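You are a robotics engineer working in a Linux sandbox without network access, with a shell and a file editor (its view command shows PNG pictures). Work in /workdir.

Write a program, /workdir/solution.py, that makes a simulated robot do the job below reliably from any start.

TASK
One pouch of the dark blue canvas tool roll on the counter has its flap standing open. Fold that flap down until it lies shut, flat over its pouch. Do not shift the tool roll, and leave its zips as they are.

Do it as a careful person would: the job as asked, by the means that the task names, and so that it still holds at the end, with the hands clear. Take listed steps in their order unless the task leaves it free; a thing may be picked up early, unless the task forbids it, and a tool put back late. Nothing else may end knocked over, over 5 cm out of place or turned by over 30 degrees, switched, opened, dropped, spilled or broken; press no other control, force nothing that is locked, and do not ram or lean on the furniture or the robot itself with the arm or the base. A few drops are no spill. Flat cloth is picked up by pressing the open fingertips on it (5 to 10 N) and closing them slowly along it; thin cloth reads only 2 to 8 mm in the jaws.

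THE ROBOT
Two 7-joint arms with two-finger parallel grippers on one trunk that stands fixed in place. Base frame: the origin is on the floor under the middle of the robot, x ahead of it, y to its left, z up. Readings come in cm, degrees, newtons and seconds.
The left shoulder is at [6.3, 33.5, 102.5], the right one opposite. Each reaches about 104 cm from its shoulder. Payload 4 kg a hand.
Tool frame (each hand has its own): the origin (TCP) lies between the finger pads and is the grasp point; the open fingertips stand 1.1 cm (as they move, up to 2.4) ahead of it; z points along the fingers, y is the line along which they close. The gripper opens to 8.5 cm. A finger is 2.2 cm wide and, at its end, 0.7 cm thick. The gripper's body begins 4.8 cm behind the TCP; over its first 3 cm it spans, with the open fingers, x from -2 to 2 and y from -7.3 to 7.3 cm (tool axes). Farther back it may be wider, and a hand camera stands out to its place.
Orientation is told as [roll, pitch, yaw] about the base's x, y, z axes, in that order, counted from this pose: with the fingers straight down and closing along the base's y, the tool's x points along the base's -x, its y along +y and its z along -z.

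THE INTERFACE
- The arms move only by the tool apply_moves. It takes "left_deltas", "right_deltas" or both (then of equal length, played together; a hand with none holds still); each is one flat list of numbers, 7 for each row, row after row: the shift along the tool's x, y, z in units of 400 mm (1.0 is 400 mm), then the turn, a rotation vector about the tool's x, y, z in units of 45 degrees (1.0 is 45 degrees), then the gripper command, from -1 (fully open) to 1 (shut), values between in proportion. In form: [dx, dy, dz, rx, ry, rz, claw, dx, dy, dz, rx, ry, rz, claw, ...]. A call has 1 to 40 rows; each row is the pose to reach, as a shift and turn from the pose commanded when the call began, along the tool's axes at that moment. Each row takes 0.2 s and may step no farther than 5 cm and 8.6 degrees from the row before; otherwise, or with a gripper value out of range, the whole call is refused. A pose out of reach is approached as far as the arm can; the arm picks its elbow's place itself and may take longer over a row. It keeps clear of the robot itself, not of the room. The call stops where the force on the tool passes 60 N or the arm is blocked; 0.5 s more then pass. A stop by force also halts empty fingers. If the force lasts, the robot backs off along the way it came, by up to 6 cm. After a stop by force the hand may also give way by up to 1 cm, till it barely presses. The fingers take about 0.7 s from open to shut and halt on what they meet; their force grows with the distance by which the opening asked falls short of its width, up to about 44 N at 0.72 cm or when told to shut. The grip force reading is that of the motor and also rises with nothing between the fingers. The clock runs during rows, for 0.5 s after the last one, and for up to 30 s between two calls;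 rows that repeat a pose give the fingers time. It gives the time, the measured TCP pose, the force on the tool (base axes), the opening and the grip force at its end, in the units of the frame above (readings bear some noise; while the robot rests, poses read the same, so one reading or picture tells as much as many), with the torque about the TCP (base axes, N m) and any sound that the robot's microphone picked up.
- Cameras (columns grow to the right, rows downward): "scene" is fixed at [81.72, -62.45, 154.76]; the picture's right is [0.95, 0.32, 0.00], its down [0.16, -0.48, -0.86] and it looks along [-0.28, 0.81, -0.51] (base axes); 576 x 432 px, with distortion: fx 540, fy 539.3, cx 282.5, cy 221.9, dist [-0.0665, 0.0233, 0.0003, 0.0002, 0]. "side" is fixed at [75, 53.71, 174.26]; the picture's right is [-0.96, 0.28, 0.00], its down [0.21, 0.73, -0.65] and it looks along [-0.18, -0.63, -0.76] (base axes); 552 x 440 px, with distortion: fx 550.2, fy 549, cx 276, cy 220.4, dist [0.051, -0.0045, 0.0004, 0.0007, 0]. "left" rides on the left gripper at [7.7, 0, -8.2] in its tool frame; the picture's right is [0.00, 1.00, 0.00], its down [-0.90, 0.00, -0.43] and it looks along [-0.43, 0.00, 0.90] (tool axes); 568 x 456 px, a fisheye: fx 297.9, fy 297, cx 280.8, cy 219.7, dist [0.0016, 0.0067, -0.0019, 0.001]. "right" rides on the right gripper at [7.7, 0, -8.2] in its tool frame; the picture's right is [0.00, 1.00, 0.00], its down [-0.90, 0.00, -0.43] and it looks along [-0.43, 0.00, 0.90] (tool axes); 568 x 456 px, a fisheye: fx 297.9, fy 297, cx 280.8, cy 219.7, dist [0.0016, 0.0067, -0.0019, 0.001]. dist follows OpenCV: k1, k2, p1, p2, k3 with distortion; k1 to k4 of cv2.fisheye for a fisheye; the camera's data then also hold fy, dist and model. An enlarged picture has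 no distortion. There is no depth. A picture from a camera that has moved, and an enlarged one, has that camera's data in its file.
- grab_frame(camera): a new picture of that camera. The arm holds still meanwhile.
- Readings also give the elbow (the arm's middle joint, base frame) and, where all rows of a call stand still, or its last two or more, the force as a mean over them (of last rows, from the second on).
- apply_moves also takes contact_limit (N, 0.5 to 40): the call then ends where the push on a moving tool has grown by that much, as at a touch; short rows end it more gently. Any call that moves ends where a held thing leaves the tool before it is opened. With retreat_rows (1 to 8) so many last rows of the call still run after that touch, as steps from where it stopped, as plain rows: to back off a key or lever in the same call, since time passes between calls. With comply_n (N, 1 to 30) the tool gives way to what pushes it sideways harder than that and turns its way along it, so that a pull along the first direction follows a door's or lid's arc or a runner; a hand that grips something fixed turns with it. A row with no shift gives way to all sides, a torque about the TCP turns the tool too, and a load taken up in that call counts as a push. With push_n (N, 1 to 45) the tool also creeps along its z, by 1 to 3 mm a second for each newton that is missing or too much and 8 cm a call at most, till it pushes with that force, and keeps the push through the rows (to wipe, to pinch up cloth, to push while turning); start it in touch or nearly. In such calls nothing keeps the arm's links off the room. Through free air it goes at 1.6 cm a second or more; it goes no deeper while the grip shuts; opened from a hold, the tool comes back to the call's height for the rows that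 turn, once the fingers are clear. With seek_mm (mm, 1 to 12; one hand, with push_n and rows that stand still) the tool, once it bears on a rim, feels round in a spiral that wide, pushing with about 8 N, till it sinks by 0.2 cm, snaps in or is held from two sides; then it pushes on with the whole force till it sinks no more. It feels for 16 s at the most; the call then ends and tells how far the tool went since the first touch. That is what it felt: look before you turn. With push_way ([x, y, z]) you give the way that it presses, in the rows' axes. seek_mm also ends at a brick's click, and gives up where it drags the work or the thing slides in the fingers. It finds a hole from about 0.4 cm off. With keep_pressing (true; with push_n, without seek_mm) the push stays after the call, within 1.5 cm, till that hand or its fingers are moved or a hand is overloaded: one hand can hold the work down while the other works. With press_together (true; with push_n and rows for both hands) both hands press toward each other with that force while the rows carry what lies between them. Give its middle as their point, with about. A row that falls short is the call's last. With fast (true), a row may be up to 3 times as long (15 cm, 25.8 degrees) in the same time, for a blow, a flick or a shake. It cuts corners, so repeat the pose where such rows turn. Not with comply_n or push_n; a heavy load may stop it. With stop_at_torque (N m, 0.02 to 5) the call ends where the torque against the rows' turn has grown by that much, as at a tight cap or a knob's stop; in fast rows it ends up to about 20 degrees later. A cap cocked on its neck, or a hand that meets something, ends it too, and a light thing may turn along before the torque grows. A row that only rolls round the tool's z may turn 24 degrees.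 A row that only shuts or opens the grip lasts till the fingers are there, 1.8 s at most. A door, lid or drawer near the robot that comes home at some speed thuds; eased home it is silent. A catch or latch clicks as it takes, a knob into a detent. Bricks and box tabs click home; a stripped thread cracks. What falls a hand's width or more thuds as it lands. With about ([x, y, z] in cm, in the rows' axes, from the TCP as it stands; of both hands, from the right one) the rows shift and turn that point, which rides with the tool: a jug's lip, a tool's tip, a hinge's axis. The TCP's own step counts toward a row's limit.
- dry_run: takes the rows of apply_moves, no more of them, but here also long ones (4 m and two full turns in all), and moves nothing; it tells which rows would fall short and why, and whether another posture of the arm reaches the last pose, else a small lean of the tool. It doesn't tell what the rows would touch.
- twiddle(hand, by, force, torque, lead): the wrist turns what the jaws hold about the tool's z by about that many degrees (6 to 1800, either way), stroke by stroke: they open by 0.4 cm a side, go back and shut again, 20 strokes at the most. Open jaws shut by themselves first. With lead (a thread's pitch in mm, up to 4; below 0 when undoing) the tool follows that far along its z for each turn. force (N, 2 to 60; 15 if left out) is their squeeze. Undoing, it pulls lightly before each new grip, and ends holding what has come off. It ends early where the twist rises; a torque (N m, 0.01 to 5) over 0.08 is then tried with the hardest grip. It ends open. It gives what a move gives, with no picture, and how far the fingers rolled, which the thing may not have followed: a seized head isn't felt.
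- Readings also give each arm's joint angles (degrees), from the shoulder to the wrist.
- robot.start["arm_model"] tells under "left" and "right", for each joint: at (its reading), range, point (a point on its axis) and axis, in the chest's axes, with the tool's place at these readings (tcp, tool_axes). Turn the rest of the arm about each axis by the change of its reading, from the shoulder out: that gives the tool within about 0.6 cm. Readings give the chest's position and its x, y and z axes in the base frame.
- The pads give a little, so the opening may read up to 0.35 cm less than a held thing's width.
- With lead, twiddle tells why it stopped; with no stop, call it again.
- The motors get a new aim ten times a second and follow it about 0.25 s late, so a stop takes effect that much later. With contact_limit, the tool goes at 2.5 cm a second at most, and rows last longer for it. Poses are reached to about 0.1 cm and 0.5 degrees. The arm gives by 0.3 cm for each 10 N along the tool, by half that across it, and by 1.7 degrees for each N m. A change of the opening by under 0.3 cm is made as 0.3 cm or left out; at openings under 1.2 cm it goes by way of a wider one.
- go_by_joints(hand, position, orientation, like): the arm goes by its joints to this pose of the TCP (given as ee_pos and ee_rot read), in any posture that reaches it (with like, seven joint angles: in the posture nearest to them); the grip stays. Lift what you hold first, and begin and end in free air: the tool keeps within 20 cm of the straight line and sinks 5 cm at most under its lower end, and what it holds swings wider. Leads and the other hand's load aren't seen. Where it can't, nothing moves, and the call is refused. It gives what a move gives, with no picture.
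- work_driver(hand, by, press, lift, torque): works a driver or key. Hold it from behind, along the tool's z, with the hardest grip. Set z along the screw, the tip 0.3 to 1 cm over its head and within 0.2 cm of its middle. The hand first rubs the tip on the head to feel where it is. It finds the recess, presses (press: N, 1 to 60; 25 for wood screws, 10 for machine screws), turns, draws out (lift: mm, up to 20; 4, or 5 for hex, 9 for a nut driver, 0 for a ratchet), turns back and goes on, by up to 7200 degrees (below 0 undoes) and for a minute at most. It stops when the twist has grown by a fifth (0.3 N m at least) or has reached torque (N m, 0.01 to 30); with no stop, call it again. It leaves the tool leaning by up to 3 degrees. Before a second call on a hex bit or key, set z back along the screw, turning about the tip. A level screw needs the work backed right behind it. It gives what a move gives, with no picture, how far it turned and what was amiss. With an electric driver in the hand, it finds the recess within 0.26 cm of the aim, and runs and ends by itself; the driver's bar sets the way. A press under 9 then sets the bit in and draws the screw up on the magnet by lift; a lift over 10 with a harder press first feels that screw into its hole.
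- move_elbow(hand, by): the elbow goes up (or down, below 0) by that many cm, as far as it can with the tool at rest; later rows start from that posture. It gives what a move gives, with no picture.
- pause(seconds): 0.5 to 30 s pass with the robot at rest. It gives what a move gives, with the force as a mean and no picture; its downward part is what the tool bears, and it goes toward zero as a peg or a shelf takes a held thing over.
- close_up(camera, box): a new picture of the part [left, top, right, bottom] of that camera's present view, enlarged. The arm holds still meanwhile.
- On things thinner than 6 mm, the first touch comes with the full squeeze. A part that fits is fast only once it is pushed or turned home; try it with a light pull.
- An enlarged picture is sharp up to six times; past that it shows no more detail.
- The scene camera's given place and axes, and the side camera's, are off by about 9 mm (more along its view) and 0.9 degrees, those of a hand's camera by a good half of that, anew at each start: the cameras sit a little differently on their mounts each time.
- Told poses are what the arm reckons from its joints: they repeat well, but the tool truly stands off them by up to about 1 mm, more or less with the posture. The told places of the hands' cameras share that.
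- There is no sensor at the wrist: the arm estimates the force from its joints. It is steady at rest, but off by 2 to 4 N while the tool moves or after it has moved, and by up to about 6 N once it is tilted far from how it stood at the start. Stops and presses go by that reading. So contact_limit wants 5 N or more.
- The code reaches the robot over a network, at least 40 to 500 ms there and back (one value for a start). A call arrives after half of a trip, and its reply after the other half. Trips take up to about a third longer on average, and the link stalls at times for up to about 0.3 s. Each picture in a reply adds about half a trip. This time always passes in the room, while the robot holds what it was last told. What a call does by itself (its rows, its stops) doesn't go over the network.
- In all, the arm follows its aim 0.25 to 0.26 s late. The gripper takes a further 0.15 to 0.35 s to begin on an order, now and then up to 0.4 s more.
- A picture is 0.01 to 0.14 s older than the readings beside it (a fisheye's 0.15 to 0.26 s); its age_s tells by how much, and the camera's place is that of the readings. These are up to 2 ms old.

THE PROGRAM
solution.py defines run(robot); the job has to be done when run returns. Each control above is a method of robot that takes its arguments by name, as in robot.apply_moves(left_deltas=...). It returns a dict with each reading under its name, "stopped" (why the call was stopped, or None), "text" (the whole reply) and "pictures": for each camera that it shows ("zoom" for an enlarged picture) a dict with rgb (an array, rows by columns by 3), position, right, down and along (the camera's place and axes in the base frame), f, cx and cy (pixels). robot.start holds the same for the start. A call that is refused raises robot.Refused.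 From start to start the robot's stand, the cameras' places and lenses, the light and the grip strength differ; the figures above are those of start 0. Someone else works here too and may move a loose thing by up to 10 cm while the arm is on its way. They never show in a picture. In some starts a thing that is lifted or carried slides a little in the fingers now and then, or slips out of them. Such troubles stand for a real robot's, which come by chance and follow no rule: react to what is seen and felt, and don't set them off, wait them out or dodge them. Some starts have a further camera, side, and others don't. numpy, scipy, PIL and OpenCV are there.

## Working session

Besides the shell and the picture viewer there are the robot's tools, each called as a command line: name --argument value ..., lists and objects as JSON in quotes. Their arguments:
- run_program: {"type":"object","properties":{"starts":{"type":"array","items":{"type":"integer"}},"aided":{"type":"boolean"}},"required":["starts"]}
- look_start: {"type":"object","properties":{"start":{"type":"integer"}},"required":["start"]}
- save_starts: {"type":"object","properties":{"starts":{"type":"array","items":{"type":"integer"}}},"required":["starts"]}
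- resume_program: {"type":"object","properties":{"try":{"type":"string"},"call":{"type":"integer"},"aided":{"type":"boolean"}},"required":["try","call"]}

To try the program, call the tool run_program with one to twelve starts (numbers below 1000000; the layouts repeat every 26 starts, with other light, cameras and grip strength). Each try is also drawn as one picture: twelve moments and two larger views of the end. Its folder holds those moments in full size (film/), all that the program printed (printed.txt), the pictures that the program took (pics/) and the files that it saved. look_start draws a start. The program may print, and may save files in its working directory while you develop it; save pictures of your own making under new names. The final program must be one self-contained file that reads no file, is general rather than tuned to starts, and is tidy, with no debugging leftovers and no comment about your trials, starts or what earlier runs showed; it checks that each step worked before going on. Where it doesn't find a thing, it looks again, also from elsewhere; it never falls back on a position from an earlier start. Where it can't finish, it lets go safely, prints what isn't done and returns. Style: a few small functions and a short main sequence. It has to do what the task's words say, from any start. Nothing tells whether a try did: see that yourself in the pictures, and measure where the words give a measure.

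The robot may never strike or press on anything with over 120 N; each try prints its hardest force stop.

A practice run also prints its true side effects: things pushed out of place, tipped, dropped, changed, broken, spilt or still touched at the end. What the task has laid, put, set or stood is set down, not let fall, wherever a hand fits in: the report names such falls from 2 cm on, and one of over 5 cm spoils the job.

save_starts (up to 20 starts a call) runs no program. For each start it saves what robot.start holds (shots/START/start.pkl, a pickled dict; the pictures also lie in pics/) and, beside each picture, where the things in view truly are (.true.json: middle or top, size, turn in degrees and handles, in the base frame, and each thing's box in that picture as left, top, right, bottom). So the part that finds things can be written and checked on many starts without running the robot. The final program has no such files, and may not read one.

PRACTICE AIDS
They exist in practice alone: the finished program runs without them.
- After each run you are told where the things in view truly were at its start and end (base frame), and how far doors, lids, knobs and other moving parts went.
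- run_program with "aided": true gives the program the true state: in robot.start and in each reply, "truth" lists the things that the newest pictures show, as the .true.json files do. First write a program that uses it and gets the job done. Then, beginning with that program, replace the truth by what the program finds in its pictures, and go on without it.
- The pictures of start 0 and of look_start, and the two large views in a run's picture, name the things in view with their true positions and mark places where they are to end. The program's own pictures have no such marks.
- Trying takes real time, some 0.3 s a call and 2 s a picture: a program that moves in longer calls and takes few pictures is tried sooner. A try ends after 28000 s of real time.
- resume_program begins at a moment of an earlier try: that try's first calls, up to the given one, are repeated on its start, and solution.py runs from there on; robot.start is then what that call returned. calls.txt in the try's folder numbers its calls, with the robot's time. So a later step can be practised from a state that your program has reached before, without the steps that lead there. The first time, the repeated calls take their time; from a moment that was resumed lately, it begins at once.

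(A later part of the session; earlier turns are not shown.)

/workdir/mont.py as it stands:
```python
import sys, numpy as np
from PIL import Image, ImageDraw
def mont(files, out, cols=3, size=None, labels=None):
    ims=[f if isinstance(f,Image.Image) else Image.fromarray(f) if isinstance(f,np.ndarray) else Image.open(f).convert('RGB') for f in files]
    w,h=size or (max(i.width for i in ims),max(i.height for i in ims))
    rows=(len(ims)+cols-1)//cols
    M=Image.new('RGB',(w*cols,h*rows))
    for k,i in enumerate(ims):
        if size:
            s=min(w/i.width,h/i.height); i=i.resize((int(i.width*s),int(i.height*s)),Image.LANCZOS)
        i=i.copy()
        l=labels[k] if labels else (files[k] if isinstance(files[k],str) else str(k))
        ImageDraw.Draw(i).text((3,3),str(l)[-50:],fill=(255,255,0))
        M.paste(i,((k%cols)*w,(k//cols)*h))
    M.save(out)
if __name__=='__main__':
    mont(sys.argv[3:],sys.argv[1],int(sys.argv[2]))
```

View /workdir/v/b.png

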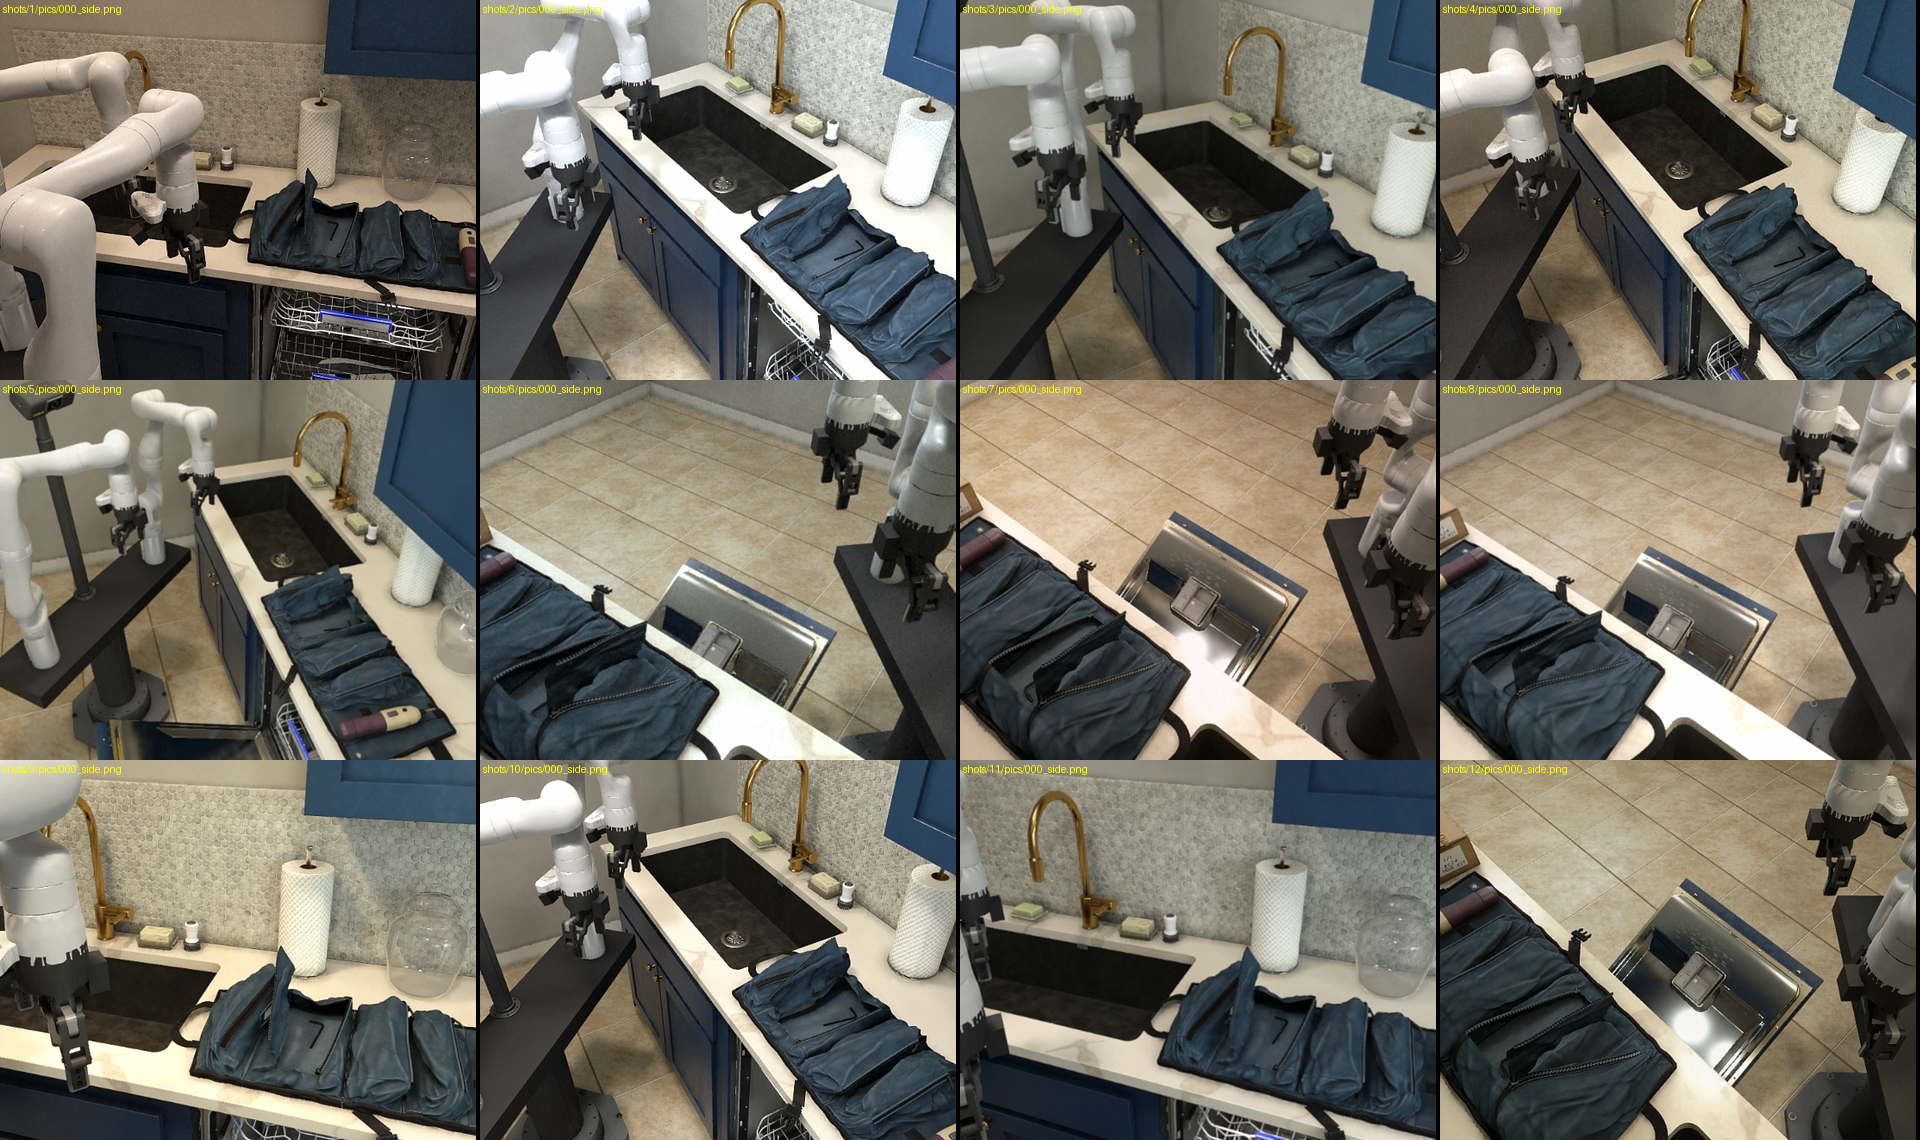

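```bash
cd /workdir; cat > geo.py <<'E'
import numpy as np, cv2, pickle, json
def Kof(p): return np.array([[p['f'],0,p['cx']],[0,p.get('fy',p['f']),p['cy']],[0,0,1.]])
def Rof(p): return np.array([p['right'],p['down'],p['along']],float)
def project(p,P):
    P=np.asarray(P,float); c=(P-np.asarray(p['position']))@Rof(p).T
    x,y,z=c[...,0],c[...,1],c[...,2]
    d=p.get('dist'); m=p.get('model')
    if m=='fisheye':
        r=np.hypot(x,y)+1e-9; t=np.arctan2(r,z); t2=t*t
        s=t*(1+t2*(d[0]+t2*(d[1]+t2*(d[2]+t2*d[3]))))/r; u,v=x*s,y*s
    else:
        u,v=x/z,y/z
        if d is not None:
            r2=u*u+v*v; s=1+r2*(d[0]+r2*(d[1]+r2*d[4]))
            u,v=u*s+2*d[2]*u*v+d[3]*(r2+2*u*u), v*s+d[2]*(r2+2*v*v)+2*d[3]*u*v
    return np.stack([p['cx']+p['f']*u,p['cy']+p.get('fy',p['f'])*v],-1)
def ray(p,uv):
    uv=np.asarray(uv,float).reshape(-1,1,2)
    if p.get('model')=='fisheye': n=cv2.fisheye.undistortPoints(uv,Kof(p),np.array(p['dist'],float))
    else: n=cv2.undistortPoints(uv,Kof(p),np.array(p.get('dist',[0]*5),float))
    n=n.reshape(-1,2); d=np.c_[n,np.ones(len(n))]@Rof(p)
    return d/np.linalg.norm(d,axis=1,keepdims=True)
def onz(p,uv,z):
    d=ray(p,uv); o=np.asarray(p['position']); return o+d*((z-o[2])/d[:,2:3])
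def tri(obs):
    A=np.zeros((3,3)); b=np.zeros(3)
    for p,uv,*off in obs:
        d=ray(p,uv)[0]; M=np.eye(3)-np.outer(d,d); A+=M; b+=M@(np.asarray(p['position'])-(off[0] if off else 0))
    return np.linalg.solve(A,b)
def start(i): return pickle.load(open(f'shots/{i}/start.pkl','rb'))
E
python3 -c "
from mont import *
mont(['shots/9/pics/000_scene.png','shots/9/pics/000_side.png','shots/1/pics/000_side.png','shots/5/pics/000_side.png','shots/25/pics/000_scene.png','shots/17/pics/000_scene.png'],'v/a.png',3,(600,450)) if 0 else mont(['shots/9/pics/000_scene.png','shots/9/pics/000_side.png','shots/1/pics/000_side.png','shots/5/pics/000_side.png','shots/25/pics/000_scene.png','shots/17/pics/000_scene.png'],'v/a.png',3)
print(Image.open('v/a.png').size)
"
```

```text
(1728, 880)
```

View /workdir/v/a.png

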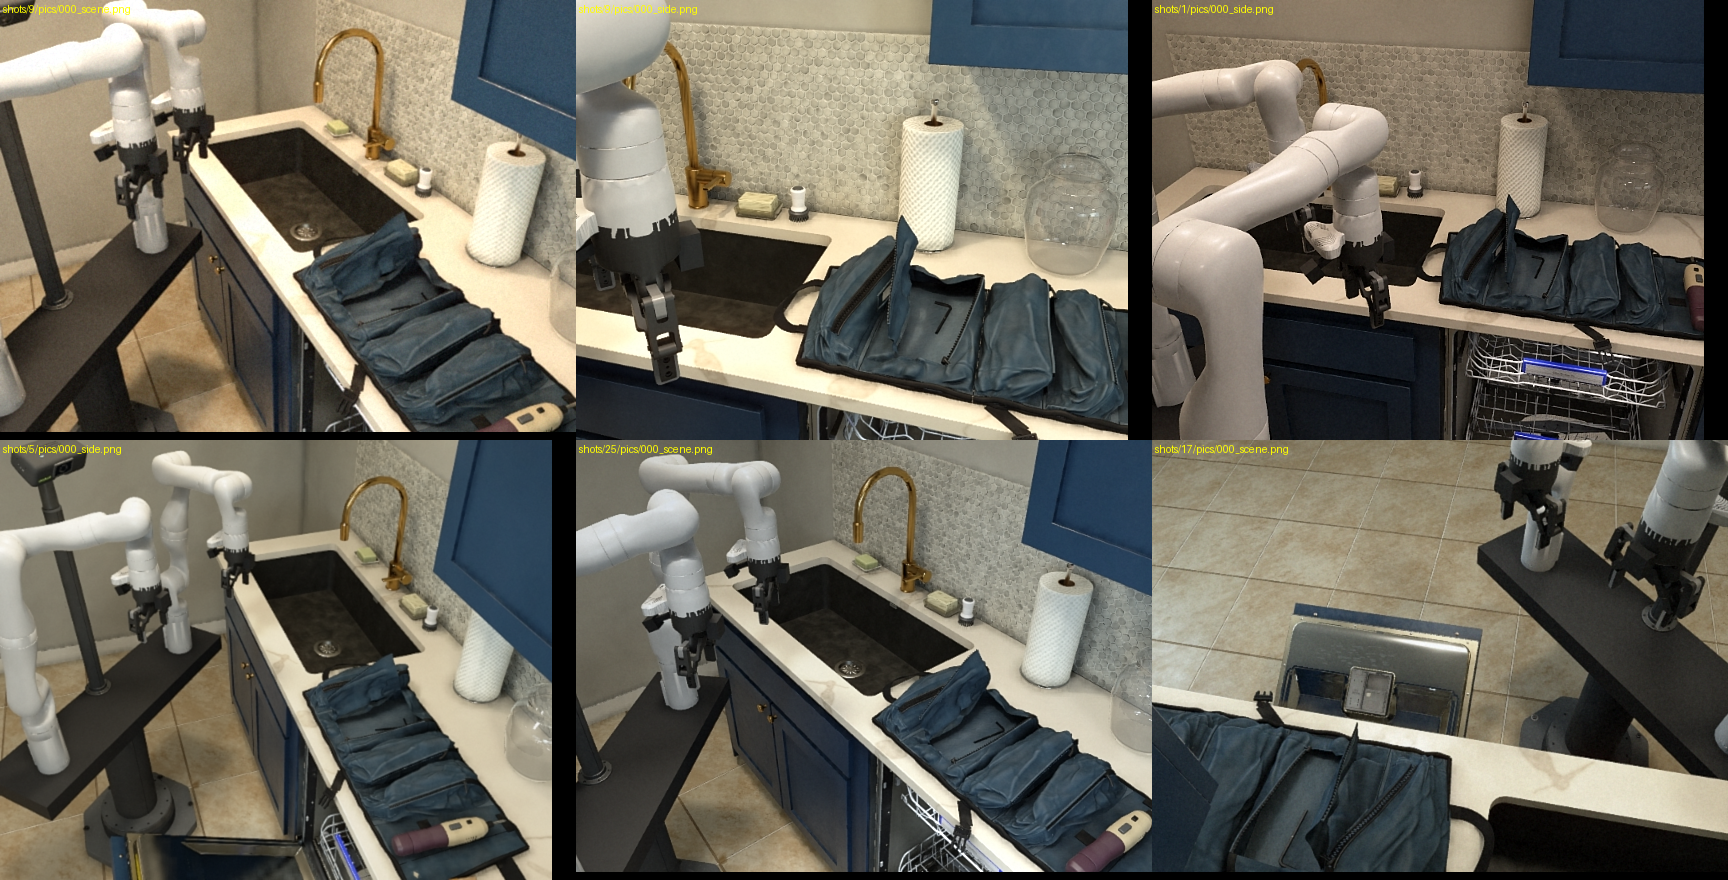

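```bash
cd /workdir; python3 -c "
from geo import *
s9=start(9)['pictures']; s1=start(1)['pictures']; s5=start(5)['pictures']; s25=start(25)['pictures']
o1=np.array([3.5,-3.5,0]); o2=np.array([7.1,0,0])
def uv(P): return np.round([(P[0]-P[1])/2**.5,(P[0]+P[1])/2**.5,P[2]],1)
def show(n,P): print(n,np.round(P,1),'along,depth,z',uv(P))
show('cab corner',tri([(s9['scene'],(451,98)),(s9['side'],(929-576,64)),(s1['side'],(1528-1152,84),o1),(s5['side'],(433,577-440),o2),(s25['scene'],(1021-576,541-440),o2)]))
show('towel top',tri([(s9['scene'],(517,152)),(s9['side'],(934-576,121)),(s1['side'],(1525-1152,118),o1),(s25['scene'],(1067-576,580-440),o2)]))
show('flap tip',tri([(s9['scene'],(403,211)),(s9['side'],(902-576,215)),(s1['side'],(1511-1152,194),o1),(s5['side'],(393,654-440),o2),(s25['scene'],(981-576,650-440),o2)]))
show('roll corner',tri([(s9['scene'],(293,272)),(s9['side'],(796-576,362)),(s25['scene'],(872-576,719-440),o2)]))
show('tap',tri([(s9['scene'],(319,102)),(s5['side'],(345,541-440),o2),(s25['scene'],(858-576,542-440),o2)]))
show('pivot',np.array([74.1,3.7,94.4]));show('handle',np.array([78.2,10.2,106.4]))
for q in [(576,349),(1000,414)]: show('edge',onz(s9['side'],(q[0]-576,q[1]),91)[0])
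"
```

```text
cab corner [ 89.7  19.4 138.1] along,depth,z [ 49.7  77.1 138.1]
towel top [104.7  36.2 122.1] along,depth,z [ 48.4  99.7 122.1]
flap tip [ 83.9  16.3 113.2] along,depth,z [ 47.8  70.8 113.2]
roll corner [60.1 11.8 93.5] along,depth,z [34.1 50.9 93.5]
tap [ 46.7  74.2 113.2] along,depth,z [-19.4  85.5 113.2]
pivot [74.1  3.7 94.4] along,depth,z [49.8 55.  94.4]
handle [ 78.2  10.2 106.4] along,depth,z [ 48.1  62.5 106.4]
edge [29.5 36.9 91. ] along,depth,z [-5.2 46.9 91. ]
edge [ 83.4 -11.7  91. ] along,depth,z [67.2 50.7 91. ]
```

```bash
cd /workdir; cat > mv.py <<'E'
import pickle
import numpy as np
from scipy.spatial.transform import Rotation as Rot
DOWN=np.diag([-1.,1,-1])
def unit(v): v=np.asarray(v,float); return v/np.linalg.norm(v)
def axes(heading,lean):
    h,l=np.radians([heading,lean])
    z=np.array([np.cos(h)*np.sin(l),np.sin(h)*np.sin(l),-np.cos(l)])
    x=np.array([np.cos(h)*np.cos(l),np.sin(h)*np.cos(l),np.sin(l)])
    return np.column_stack([x,np.cross(z,x),z])
class Arm:
    def __init__(s,robot,hand): s.robot,s.hand,s.last,s.claw=robot,hand,robot.start,-1
    def pose(s):
        return np.array(s.last[s.hand+'_ee_pos'],float),Rot.from_euler('xyz',s.last[s.hand+'_ee_rot'],degrees=True).as_matrix()@DOWN
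    def rows(s,path,step=3.5,turn=7):
        p0,R0=s.pose(); p,R=p0,R0; rows=[]
        for q,Q in path:
            q=np.asarray(q,float); w=Rot.from_matrix(R.T@Q).as_rotvec()
            n=max(1,int(np.ceil(max(np.linalg.norm(q-p)/step,np.degrees(np.linalg.norm(w))/turn))))
            for t in np.arange(1,n+1)/n:
                Rt=R@Rot.from_rotvec(w*t).as_matrix()
                rows.append([*(R0.T@(p+(q-p)*t-p0)/40),*(Rot.from_matrix(R0.T@Rt).as_rotvec(degrees=True)/45),s.claw])
            p,R=q,Q
        return rows
    def go(s,path,step=3.5,**kw):
        rows=s.rows(path,step)
        s.last=s.robot.apply_moves(**{s.hand+'_deltas':[float(v) for r in rows for v in r]},**kw)
        r=s.last
        print('go',len(rows),np.round(path[-1][0],1),'->',r[s.hand+'_ee_pos'],r[s.hand+'_ee_rot'],r[s.hand+'_contact_force'],r[s.hand+'_joint angles'],r['stopped'],list(r.get('pictures',{})))
        return r
def flap(r):
    t=r.get('truth')
    if isinstance(t,dict): t=t.get('things',t)
    for x in t or []:
        if x['name']=='second pouch flap': return x
E
cat mv.py > solution.py; cat >> solution.py <<'E'
def run(robot):
    print(robot.start['truth'])
    a=Arm(robot,'left'); pics=[]
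    p,R=a.pose()
    r=a.go([((42,15,128),axes(90,0))])
    print(r['text'])
    r=a.go([((45,15,128),axes(0,0))])
    r=a.go([((50,10,128),axes(0,55))])
    for y in (0,5,10,15,20):
        r=a.go([((50,y,128),axes(0,55))])
        g=robot.grab_frame(camera='left'); pics.append(g['pictures']['left'])
    print(g['text']); print(g.keys())
    z=robot.close_up(camera='left',box=[140,60,420,290]); print({k:(v if k!='rgb' else v.shape) for k,v in z['pictures']['zoom'].items()})
    for k in (-2,-1,0,1,2):
        q=np.array([68,8,124])+k*4*unit([1,-1,0])
        r=a.go([(q,axes(0,35))])
        g=robot.grab_frame(camera='left'); pics.append(g['pictures']['left'])
    for k in (-2,-1,0,1,2):
        q=np.array([68,0,122])+k*4*unit([1,-1,0])
        r=a.go([(q,axes(30,35))])
        g=robot.grab_frame(camera='left'); pics.append(g['pictures']['left'])
    pickle.dump(pics,open('views.pkl','wb'))
E
```

```text
(no output)
```

run_program --starts '[0]' --aided true

```text
start 0: the program ran to its end; ended at 25 s after 34 calls; force stops 0; side effects: none; picture: runs/004_start0/film.png
truly, at the start (base frame, cm): second pouch flap middle [81.2, 11.2, 102.9], turned to 94.2 degrees (shut 0.0, open 110.0); hanging loop middle [66.9, 27.4, 92.4], its own corners [[62.2, 26.3, 91.7], [64.8, 19.2, 91.9], [74.4, 30.4, 92.6], [69.8, 32.3, 92.3]], 100% lying open
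truly, at the end (base frame, cm): second pouch flap middle [81.2, 11.2, 102.9], turned to 94.2 degrees (shut 0.0, open 110.0); first pouch flap middle [75.6, 19.3, 100.2], turned to 0.0 degrees (shut 0.0, open 110.0); hanging loop middle [66.9, 27.4, 92.4], its own corners [[62.2, 26.3, 91.7], [64.8, 19.2, 91.9], [74.4, 30.4, 92.6], [69.8, 32.3, 92.3]], 100% lying open
truly, parts that move: second pouch flap turns from 0 (shut) to 110 (open) degrees: 94.2 at the start, 94.2 to 94.2 on the way, 94.2 at the end; first pouch flap turns from 0 (shut) to 110 (open) degrees: 0 at the start, 0 to 0 on the way, 0 at the end
] [-1.0, 0.2, -0.1] [-13.4, 25.7, -84.0, 56.3, 29.9, 117.2, 175.8] None []
go 20 [ 50   0 128] -> [38.56, 14.89, 124.46] [0.6, -0.4, -51.6] [-0.3, -0.2, -0.5] [-13.2, 26.4, -85.5, 56.4, 30.9, 117.5, 175.3] None []
go 20 [ 50   5 128] -> [38.65, 14.81, 124.33] [1.4, -0.7, -52.3] [0.3, 0.4, 0.4] [-13.4, 26.2, -85.8, 57.1, 31.4, 116.8, 175.9] None []
go 20 [ 50  10 128] -> [38.64, 14.81, 124.34] [1.3, -0.6, -52.9] [0.6, 1.2, 0.7] [-13.4, 27.0, -87.5, 57.0, 32.5, 117.4, 175.4] None []
go 20 [ 50  15 128] -> [38.68, 14.71, 124.21] [2.3, -0.6, -53.6] [1.1, 1.3, 0.0] [-13.1, 26.8, -87.5, 57.6, 33.2, 117.1, 175.9] None []
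go 19 [ 50  20 128] -> [38.67, 14.74, 124.1] [2.2, -0.6, -54.2] [0.7, 1.6, 0.6] [-13.4, 27.6, -89.4, 57.9, 34.2, 117.4, 175.4] None []
taken
dict_keys(['stopped', 'text', 'taken', 'truth', 'pictures'])
{'position': array([ 33.86,  20.82, 132.16]), 'right': array([0.8091, 0.5865, 0.0384]), 'down': array([ 0.5132, -0.7368,  0.4401]), 'along': array([ 0.2864, -0.3364, -0.8971]), 'f': 499.5, 'cx': 285.7, 'cy': 381.1, 'age_s': 0.168, 'rgb': (568, 568, 3)}
go 19 [ 62.3  13.7 124. ] -> [38.73, 14.76, 123.99] [2.9, -0.8, -55.1] [0.6, 1.3, -0.3] [-13.7, 28.1, -91.2, 58.7, 35.5, 117.3, 175.4] None []
go 19 [ 65.2  10.8 124. ] -> [38.92, 14.74, 123.81] [2.8, -0.7, -55.6] [2.0, 1.5, 0.2] [-13.6, 28.4, -91.2, 58.7, 35.7, 117.2, 175.8] None []
go 19 [ 68.   8. 124.] -> [39.02, 14.67, 123.72] [3.3, -0.9, -56.1] [1.3, 0.6, -0.5] [-13.5, 29.2, -93.0, 59.1, 37.3, 117.5, 175.2] None []
go 18 [ 70.8   5.2 124. ] -> [39.05, 14.55, 123.64] [3.3, -0.9, -56.6] [0.6, 0.6, -1.1] [-13.4, 29.3, -93.1, 59.2, 37.4, 117.4, 175.5] None []
go 18 [ 73.7   2.3 124. ] -> [39.14, 14.51, 123.56] [3.8, -1.0, -57.1] [0.9, 1.3, -1.4] [-13.4, 29.2, -93.2, 59.6, 37.8, 117.0, 175.9] None []
go 14 [ 62.3   5.7 122. ] -> [39.25, 14.46, 123.47] [3.8, -1.0, -57.1] [0.9, 1.7, -1.2] [-13.2, 29.8, -94.0, 59.6, 38.6, 117.3, 175.3] None []
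go 14 [ 65.2   2.8 122. ] -> [39.3, 14.4, 123.37] [3.8, -1.0, -57.6] [-0.2, 1.1, -1.2] [-13.1, 30.0, -94.1, 59.8, 38.6, 117.2, 175.6] None []
go 14 [ 68.   0. 122.] -> [39.42, 14.31, 123.36] [4.3, -1.1, -58.1] [0.1, 0.7, -0.6] [-12.9, 29.9, -94.1, 59.9, 39.1, 117.0, 176.1] None []
go 14 [ 70.8  -2.8 122. ] -> [39.53, 14.27, 123.15] [4.2, -1.1, -58.1] [-0.1, 0.5, -1.0] [-12.7, 30.8, -95.4, 60.2, 40.2, 117.3, 175.1] None []
go 14 [ 73.7  -5.7 122. ] -> [39.66, 14.07, 123.08] [4.3, -1.1, -58.6] [0.4, 0.4, -1.0] [-12.2, 31.0, -95.2, 60.0, 40.5, 117.3, 175.5] None []
```

```bash
cd /workdir; head -30 runs/004_start0/printed.txt | cut -c1-600; sed -i 's/axes(90,0)/axes(-90,0)/' solution.py
```

```text
[{'name': 'second pouch flap', 'centre': [81.2, 11.2, 102.9], 'handles': [[78.2, 10.2, 106.4]], 'moves': 'turns', 'axis': [-0.65, -0.73, -0.22], 'pivot': [74.1, 3.7, 94.4], 'now': 94.2, 'shut_open': [0.0, 110.0]}, {'name': 'hanging loop', 'centre': [66.9, 27.4, 92.4], 'corners': [[74.8, 32.5, 93.0], [72.4, 32.8, 92.9], [61.8, 24.9, 91.6], [64.8, 19.2, 91.9]], 'top_z': 93.7, 'own_corners': [[62.2, 26.3, 91.7], [64.8, 19.2, 91.9], [74.4, 30.4, 92.6], [69.8, 32.3, 92.3]], 'lies_open': 1.0}]
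go 13 [ 42  15 128] -> [38.53, 15.08, 124.71] [0.1, -0.2, -49.1] [0.6, 1.6, 0.5] [-12.9, 25.1, -81.9, 55.6, 28.5, 117.3, 175.1] None []
clock: 3.0
left_ee_pos: [38.53, 15.08, 124.71]
left_ee_rot: [0.1, -0.2, -49.1]
left_contact_force: [0.6, 1.6, 0.5]
left_wrist_torque: [0.03, -0.01, -0.06]
left_width: 8.52
left_finger_force: 0.0
left_joint angles: [-12.9, 25.1, -81.9, 55.6, 28.5, 117.3, 175.1]
left_elbow: [22.6, 37.9, 140.78]
left hand out of reach, approached as far as the arm can: row 8 (row 8: joint 6, 7 at its end (1 is at the shoulder); short by 0.8 cm and 6.0 degrees)
right_ee_pos: [34.99, -13.86, 116.69]
right_ee_rot: [0.0, 0.0, -0.1]
right_contact_force: [-0.1, 0.4, 0.1]
right_wrist_torque: [-0.07, -0.03, 0.06]
right_width: 8.52
right_finger_force: 0.1
right_joint angles: [33.4, 4.7, 0.2, 79.4, 0.0, 95.9, 146.7]
right_elbow: [9.2, -31.5, 144.41]
left joints allow a turn about the tool's z of: [0.0, -360.0]
chest position: [-0.01, 0.0, 102.49]
chest axes: [[1.0, 0.0, 0.0], [0.0, 1.0, 0.0], [0.0, 0.0, 1.0]]
go 19 [ 45  15 128] -> [38.51, 15.08, 124.69] [0.2, -0.3, -50.5] [-1.0, 1.2, 1.0] [-13.2, 25.8, -83.9, 55.7, 29.6, 117.7, 175.4] None []
go 20 [ 50  10 128] -> [38.56, 15.0, 124.53] [0.6, -0.5, -51.0] [-1.0, 0.2, -0.1] [-13.4, 25.7, -84.0, 56.3, 29.9, 117.2, 175.8] None []
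go 20 [ 50   0 128] -> [38.56, 14.89, 124.46] [0.6, -0.4, -51.6] [-0.3, -0.2, -0.5] [-13.2, 26.4, -85.5, 56.4, 30.9, 117.5, 175.3] None []
go 20 [ 50   5 128] -> [38.65, 14.81, 124.33] [1.4, -0.7, -52.3] [0.3, 0.4, 0.4] [-13.4, 26.2, -85.8, 57.1, 31.4, 116.8, 175.9] None []
go 20 [ 50  10 128] -> [38.64, 14.81, 124.34] [1.3, -0.6, -52.9] [0.6, 1.2, 0.7] [-13.4, 27.0, -87.5, 57.0, 32.5, 117.4, 175.4] None []
go 20 [ 50  15 128] -> [38.68, 14.71, 124.21] [2.3, -0.6, -53.6] [1.1, 1.3, 0.0] [-13.1, 26.8, -87.5, 57.6, 33.2, 117.1, 175.9] None []
go 19 [ 50  20 128] -> [38.67, 14.74, 124.1] [2.2, -0.6, -54.2] [0.7, 1.6, 0.6] [-13.4, 27.6, -89.4, 57.9, 34.2, 117.4, 175.4] None []
```

run_program --starts '[0]' --aided true

```text
start 0: the program ran to its end; ended at 37 s after 34 calls; force stops 0; side effects: none; picture: runs/005_start0/film.png
truly, at the start (base frame, cm): second pouch flap middle [81.2, 11.2, 102.9], turned to 94.2 degrees (shut 0.0, open 110.0); hanging loop middle [66.9, 27.4, 92.4], its own corners [[62.2, 26.3, 91.7], [64.8, 19.2, 91.9], [74.4, 30.4, 92.6], [69.8, 32.3, 92.3]], 100% lying open
truly, at the end (base frame, cm): second pouch flap middle [81.2, 11.2, 102.9], turned to 94.2 degrees (shut 0.0, open 110.0); first pouch flap middle [75.6, 19.3, 100.2], turned to 0.0 degrees (shut 0.0, open 110.0); second pouch zip middle [80.5, -2.4, 94.5], slid to 20.3 (shut 0.0, open 20.3); first pouch zip middle [85.9, 19.4, 103.5], slid to -0.0 (shut 0.0, open 21.2); tool roll end panel middle [76.8, 20.5, 94.2], turned to -0.0 degrees (shut 0.0, open 25.0); canvas tool roll middle [85.3, 8.7, 95.3], turned -45.0 degrees; hanging loop middle [66.9, 27.4, 92.4], its own corners [[62.2, 26.3, 91.7], [64.8, 19.2, 91.9], [74.4, 30.4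, 92.6], [69.8, 32.3, 92.3]], 100% lying open; third pouch flap middle [95.1, -2.4, 97.9], turned to -0.0 degrees (shut 0.0, open 110.0); closing strap middle [83.0, -13.7, 91.5], turned to 0.7 degrees (shut 0.0, open 80.0); hex key middle [88.4, 10.6, 92.7], turned 35.0 degrees; strap buckle middle [82.2, -19.0, 90.7], turned to 0.1 degrees (shut 0.0, open 50.0); tool roll third panel middle [96.0, -1.2, 93.2], turned to -0.0 degrees (shut 0.0, open 25.0)
truly, parts that move: second pouch flap turns from 0 (shut) to 110 (open) degrees: 94.2 at the start, 94.2 to 94.2 on the way, 94.2 at the end; first pouch flap turns from 0 (shut) to 110 (open) degrees: 0 at the start, 0 to 0 on the way, 0 at the end; tool roll end panel turns from 0 (shut) to 25 (open) degrees: -0 at the start, -0 to -0 on the way, -0 at the end; first pouch zip slides from 0 (shut) to 212 (open) mm: -0 at the start, -0 to -0 on the way, -0 at the end; second pouch zip slides from 0 (shut) to 203 (open) mm: 203 at the start, 203 to 203 on the way, 203 at the end; third pouch flap turns from 0 (shut) to 110 (open) degrees: -0 at the start, -0 to -0 on the way, -0 at the end; closing strap turns from 0 (shut) to 80 (open) degrees: 0.7 at the start, 0.7 to 0.7 on the way, 0.7 at the end; tool roll third panel turns from 0 (shut) to 25 (open) degrees: -0 at the start, -0 to -0 on the way, -0 at the end
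28] -> [50.01, 9.97, 127.95] [0.1, 55.2, -179.7] [-1.5, 2.1, 0.7] [38.6, -2.1, -11.6, 90.0, 46.6, 59.8, -63.0] None []
go 3 [ 50   0 128] -> [49.95, -0.01, 127.97] [-0.2, 54.9, -179.9] [-1.4, -0.4, -1.5] [46.5, 9.9, -17.5, 77.2, 54.0, 71.0, -71.4] None []
go 2 [ 50   5 128] -> [50.11, 5.04, 128.0] [-0.1, 55.0, 179.6] [-1.7, 0.6, -2.4] [41.4, 3.5, -15.6, 84.2, 50.2, 64.9, -67.4] None []
go 2 [ 50  10 128] -> [49.92, 10.05, 128.06] [-0.1, 55.1, 179.7] [1.1, -0.4, -1.8] [37.3, -2.4, -12.6, 90.0, 46.0, 59.6, -62.0] None []
go 2 [ 50  15 128] -> [50.01, 14.96, 127.9] [0.6, 55.1, -179.3] [0.0, -0.8, -1.2] [34.0, -7.3, -8.1, 94.6, 41.4, 54.4, -55.8] None []
go 2 [ 50  20 128] -> [50.03, 20.03, 128.11] [-0.2, 55.0, -179.9] [-0.4, 1.2, -2.3] [32.1, -11.7, -1.9, 97.7, 36.3, 50.6, -46.5] None []
taken
dict_keys(['stopped', 'text', 'taken', 'truth', 'pictures'])
{'position': array([ 47.79,  19.92, 139.1 ]), 'right': array([ 0.0057, -1.    , -0.0021]), 'down': array([-0.8707, -0.004 , -0.4918]), 'along': array([ 0.4917,  0.0046, -0.8707]), 'f': 499.5, 'cx': 285.7, 'cy': 381.1, 'age_s': 0.166, 'rgb': (568, 568, 3)}
go 5 [ 62.3  13.7 124. ] -> [62.31, 13.58, 123.85] [0.1, 34.6, 179.6] [1.6, -0.3, -2.7] [28.2, 17.2, 3.0, 60.5, 13.8, 70.9, -26.0] None []
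go 2 [ 65.2  10.8 124. ] -> [65.19, 10.85, 123.96] [0.0, 35.2, -179.6] [1.3, 1.4, -1.9] [30.0, 23.2, 3.4, 51.8, 14.8, 73.7, -27.8] None []
go 2 [ 68.   8. 124.] -> [68.0, 7.94, 124.09] [-0.5, 35.2, 179.6] [-0.5, 0.8, 0.9] [31.0, 30.2, 3.5, 40.1, 14.7, 78.6, -27.1] None []
go 2 [ 70.8   5.2 124. ] -> [70.86, 5.21, 123.97] [0.2, 34.8, -180.0] [-0.5, 1.7, -0.6] [31.1, 39.6, 3.6, 22.9, 13.6, 86.5, -26.0] None []
go 2 [ 73.7   2.3 124. ] -> [72.35, 3.56, 123.93] [0.3, 35.1, -179.9] [-0.4, 1.4, -1.7] [31.0, 49.8, 5.4, 1.4, 11.8, 97.3, -23.9] None []
go 5 [ 62.3   5.7 122. ] -> [62.42, 5.72, 122.04] [0.0, 35.2, -150.0] [0.9, 0.0, -0.4] [46.5, 36.9, 16.7, 32.6, 21.5, 94.9, -59.3] None []
go 2 [ 65.2   2.8 122. ] -> [65.05, 2.96, 121.78] [0.1, 35.0, -150.1] [-0.3, 0.9, -0.2] [41.4, 52.6, -26.0, 1.2, 61.1, 109.9, -54.7] None []
go 2 [ 68.   0. 122.] -> [65.05, 2.94, 121.81] [0.2, 35.1, -150.0] [0.1, 0.9, 0.1] [41.5, 52.6, -26.0, 1.1, 61.1, 109.9, -54.7] None []
go 3 [ 70.8  -2.8 122. ] -> [65.1, 2.74, 121.8] [0.4, 35.2, -150.0] [0.7, 1.2, 0.4] [41.6, 52.6, -25.9, 1.1, 61.1, 109.7, -54.8] None []
go 4 [ 73.7  -5.7 122. ] -> [65.26, 2.67, 121.68] [0.6, 35.3, -150.0] [0.5, 0.2, 0.0] [41.5, 52.8, -25.9, 1.1, 61.0, 109.4, -54.8] None []
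```

```bash
cd /workdir; ls runs/005_start0 runs/005_start0/pics | head -30; python3 -c "
from mont import *
import pickle
P=pickle.load(open('runs/005_start0/views.pkl','rb'))
mont([P[i]['rgb'] for i in (0,2,4,5,7,9,10,11)]+[Image.open('runs/005_start0/film.png').convert('RGB')],'v/a.png',3,(568,456))
"
```

```text
runs/005_start0:
calls.txt
film
film.png
pics
printed.txt
solution.py
views.pkl

runs/005_start0/pics:
000_left.json
000_left.png
000_right.json
000_right.png
000_scene.json
000_scene.png
000_side.json
000_side.png
006_left.json
006_left.png
008_left.json
008_left.png
010_left.json
010_left.png
013_left.json
013_left.png
015_left.json
015_left.png
016_zoom.json
016_zoom.png
```

View /workdir/v/a.png

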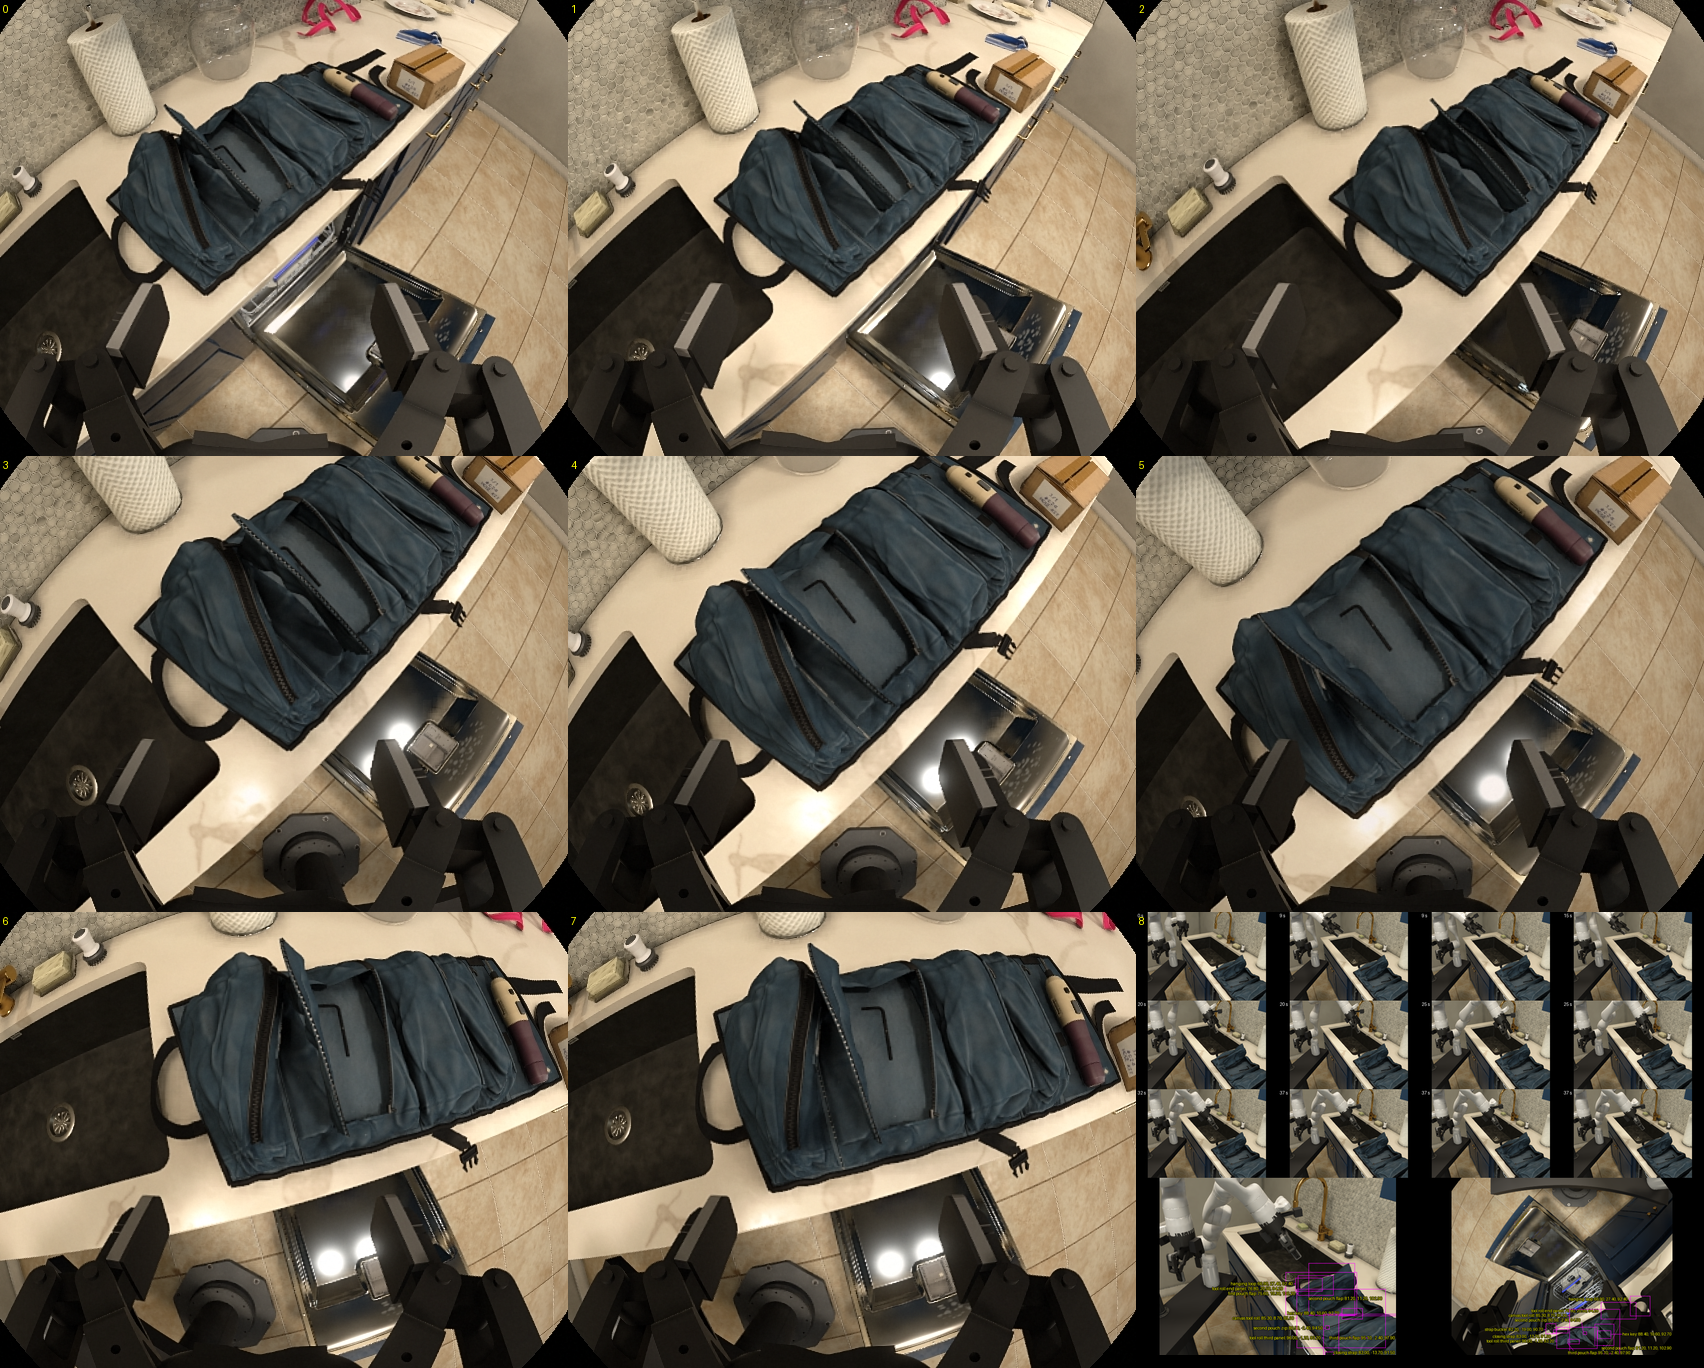

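```bash
cd /workdir; cat > st.py <<'E'
from geo import *
import time
def grey(p):
    g=cv2.GaussianBlur(p['rgb'].astype(np.float32).mean(2),(0,0),0.7)
    return np.log(g+12)
def cloud(views,near=15,far=100,win=7,n=None):
    ref=views[0]; h,w=ref['rgb'].shape[:2]
    D=ray(ref,np.stack(np.meshgrid(np.arange(w),np.arange(h)),-1)).reshape(h,w,3).astype(np.float32)
    o=np.asarray(ref['position'])
    base=max(np.linalg.norm(v['position']-o) for v in views)
    inv=np.arange(1/far,1/near,1/(base*ref['f']))
    box=lambda a: cv2.blur(a,(win,win))
    G=[grey(v) for v in views]; m=box(G[0]); s=np.sqrt(np.maximum(box(G[0]**2)-m*m,0)+1e-4)
    V=np.empty((len(inv),h,w),np.float32)
    for k,q in enumerate(inv):
        P=o+D[::1,::1]/q; S=[]
        for v,g in zip(views[1:],G[1:]):
            uv=project(v,P).astype(np.float32)
            W=cv2.remap(g,uv,None,cv2.INTER_LINEAR,borderMode=cv2.BORDER_REPLICATE)
            mw=box(W); S.append((box(W*G[0])-m*mw)/(s*np.sqrt(np.maximum(box(W*W)-mw*mw,0)+1e-4)))
        S=np.sort(S,0); V[k]=S[len(S)//4:].mean(0)
    k=V.argmax(0).clip(1,len(inv)-2); a,b,c=[np.take_along_axis(V,(k+i)[None],0)[0] for i in (-1,0,1)]
    sub=np.clip(0.5*(a-c)/np.minimum(a-2*b+c,-1e-6),-1,1)
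    q=inv[0]+(k+sub)*(inv[1]-inv[0])
    return o+D/q[...,None],b
def hcol(z,lo=88,hi=114): return cv2.applyColorMap((np.clip((z-lo)/(hi-lo),0,1)*255).astype(np.uint8),cv2.COLORMAP_TURBO)[...,::-1].copy()
def top(P,c=(85,5),r=35,k=8):
    im=np.zeros((2*r*k,2*r*k,3),np.uint8); P=P[np.argsort(P[:,2])]
    i=((c[0]+r-P[:,0])*k).astype(int); j=((c[1]+r-P[:,1])*k).astype(int); ok=(i>=0)&(j>=0)&(i<2*r*k)&(j<2*r*k)
    im[i[ok],j[ok]]=hcol(P[ok,2][:,None])[:,0]; return im
if __name__=='__main__':
    from mont import *
    A=pickle.load(open('runs/005_start0/views.pkl','rb')); out=[]
    for idx in ([2,0,1,3,4],[1,0,2],[6,5,7,8]):
        t=time.time(); P,s=cloud([A[i] for i in idx]); print(time.time()-t)
        im=hcol(P[...,2]); im[s<0.6]=0
        out+= [A[idx[0]]['rgb'],im,top(P[(s>0.6)&(P[...,2]<116)])]
    mont(out,'v/a.png',3,(568,456))
E
python3 st.py
```

```text
15.177853107452393
5.38604736328125
10.242217779159546
```

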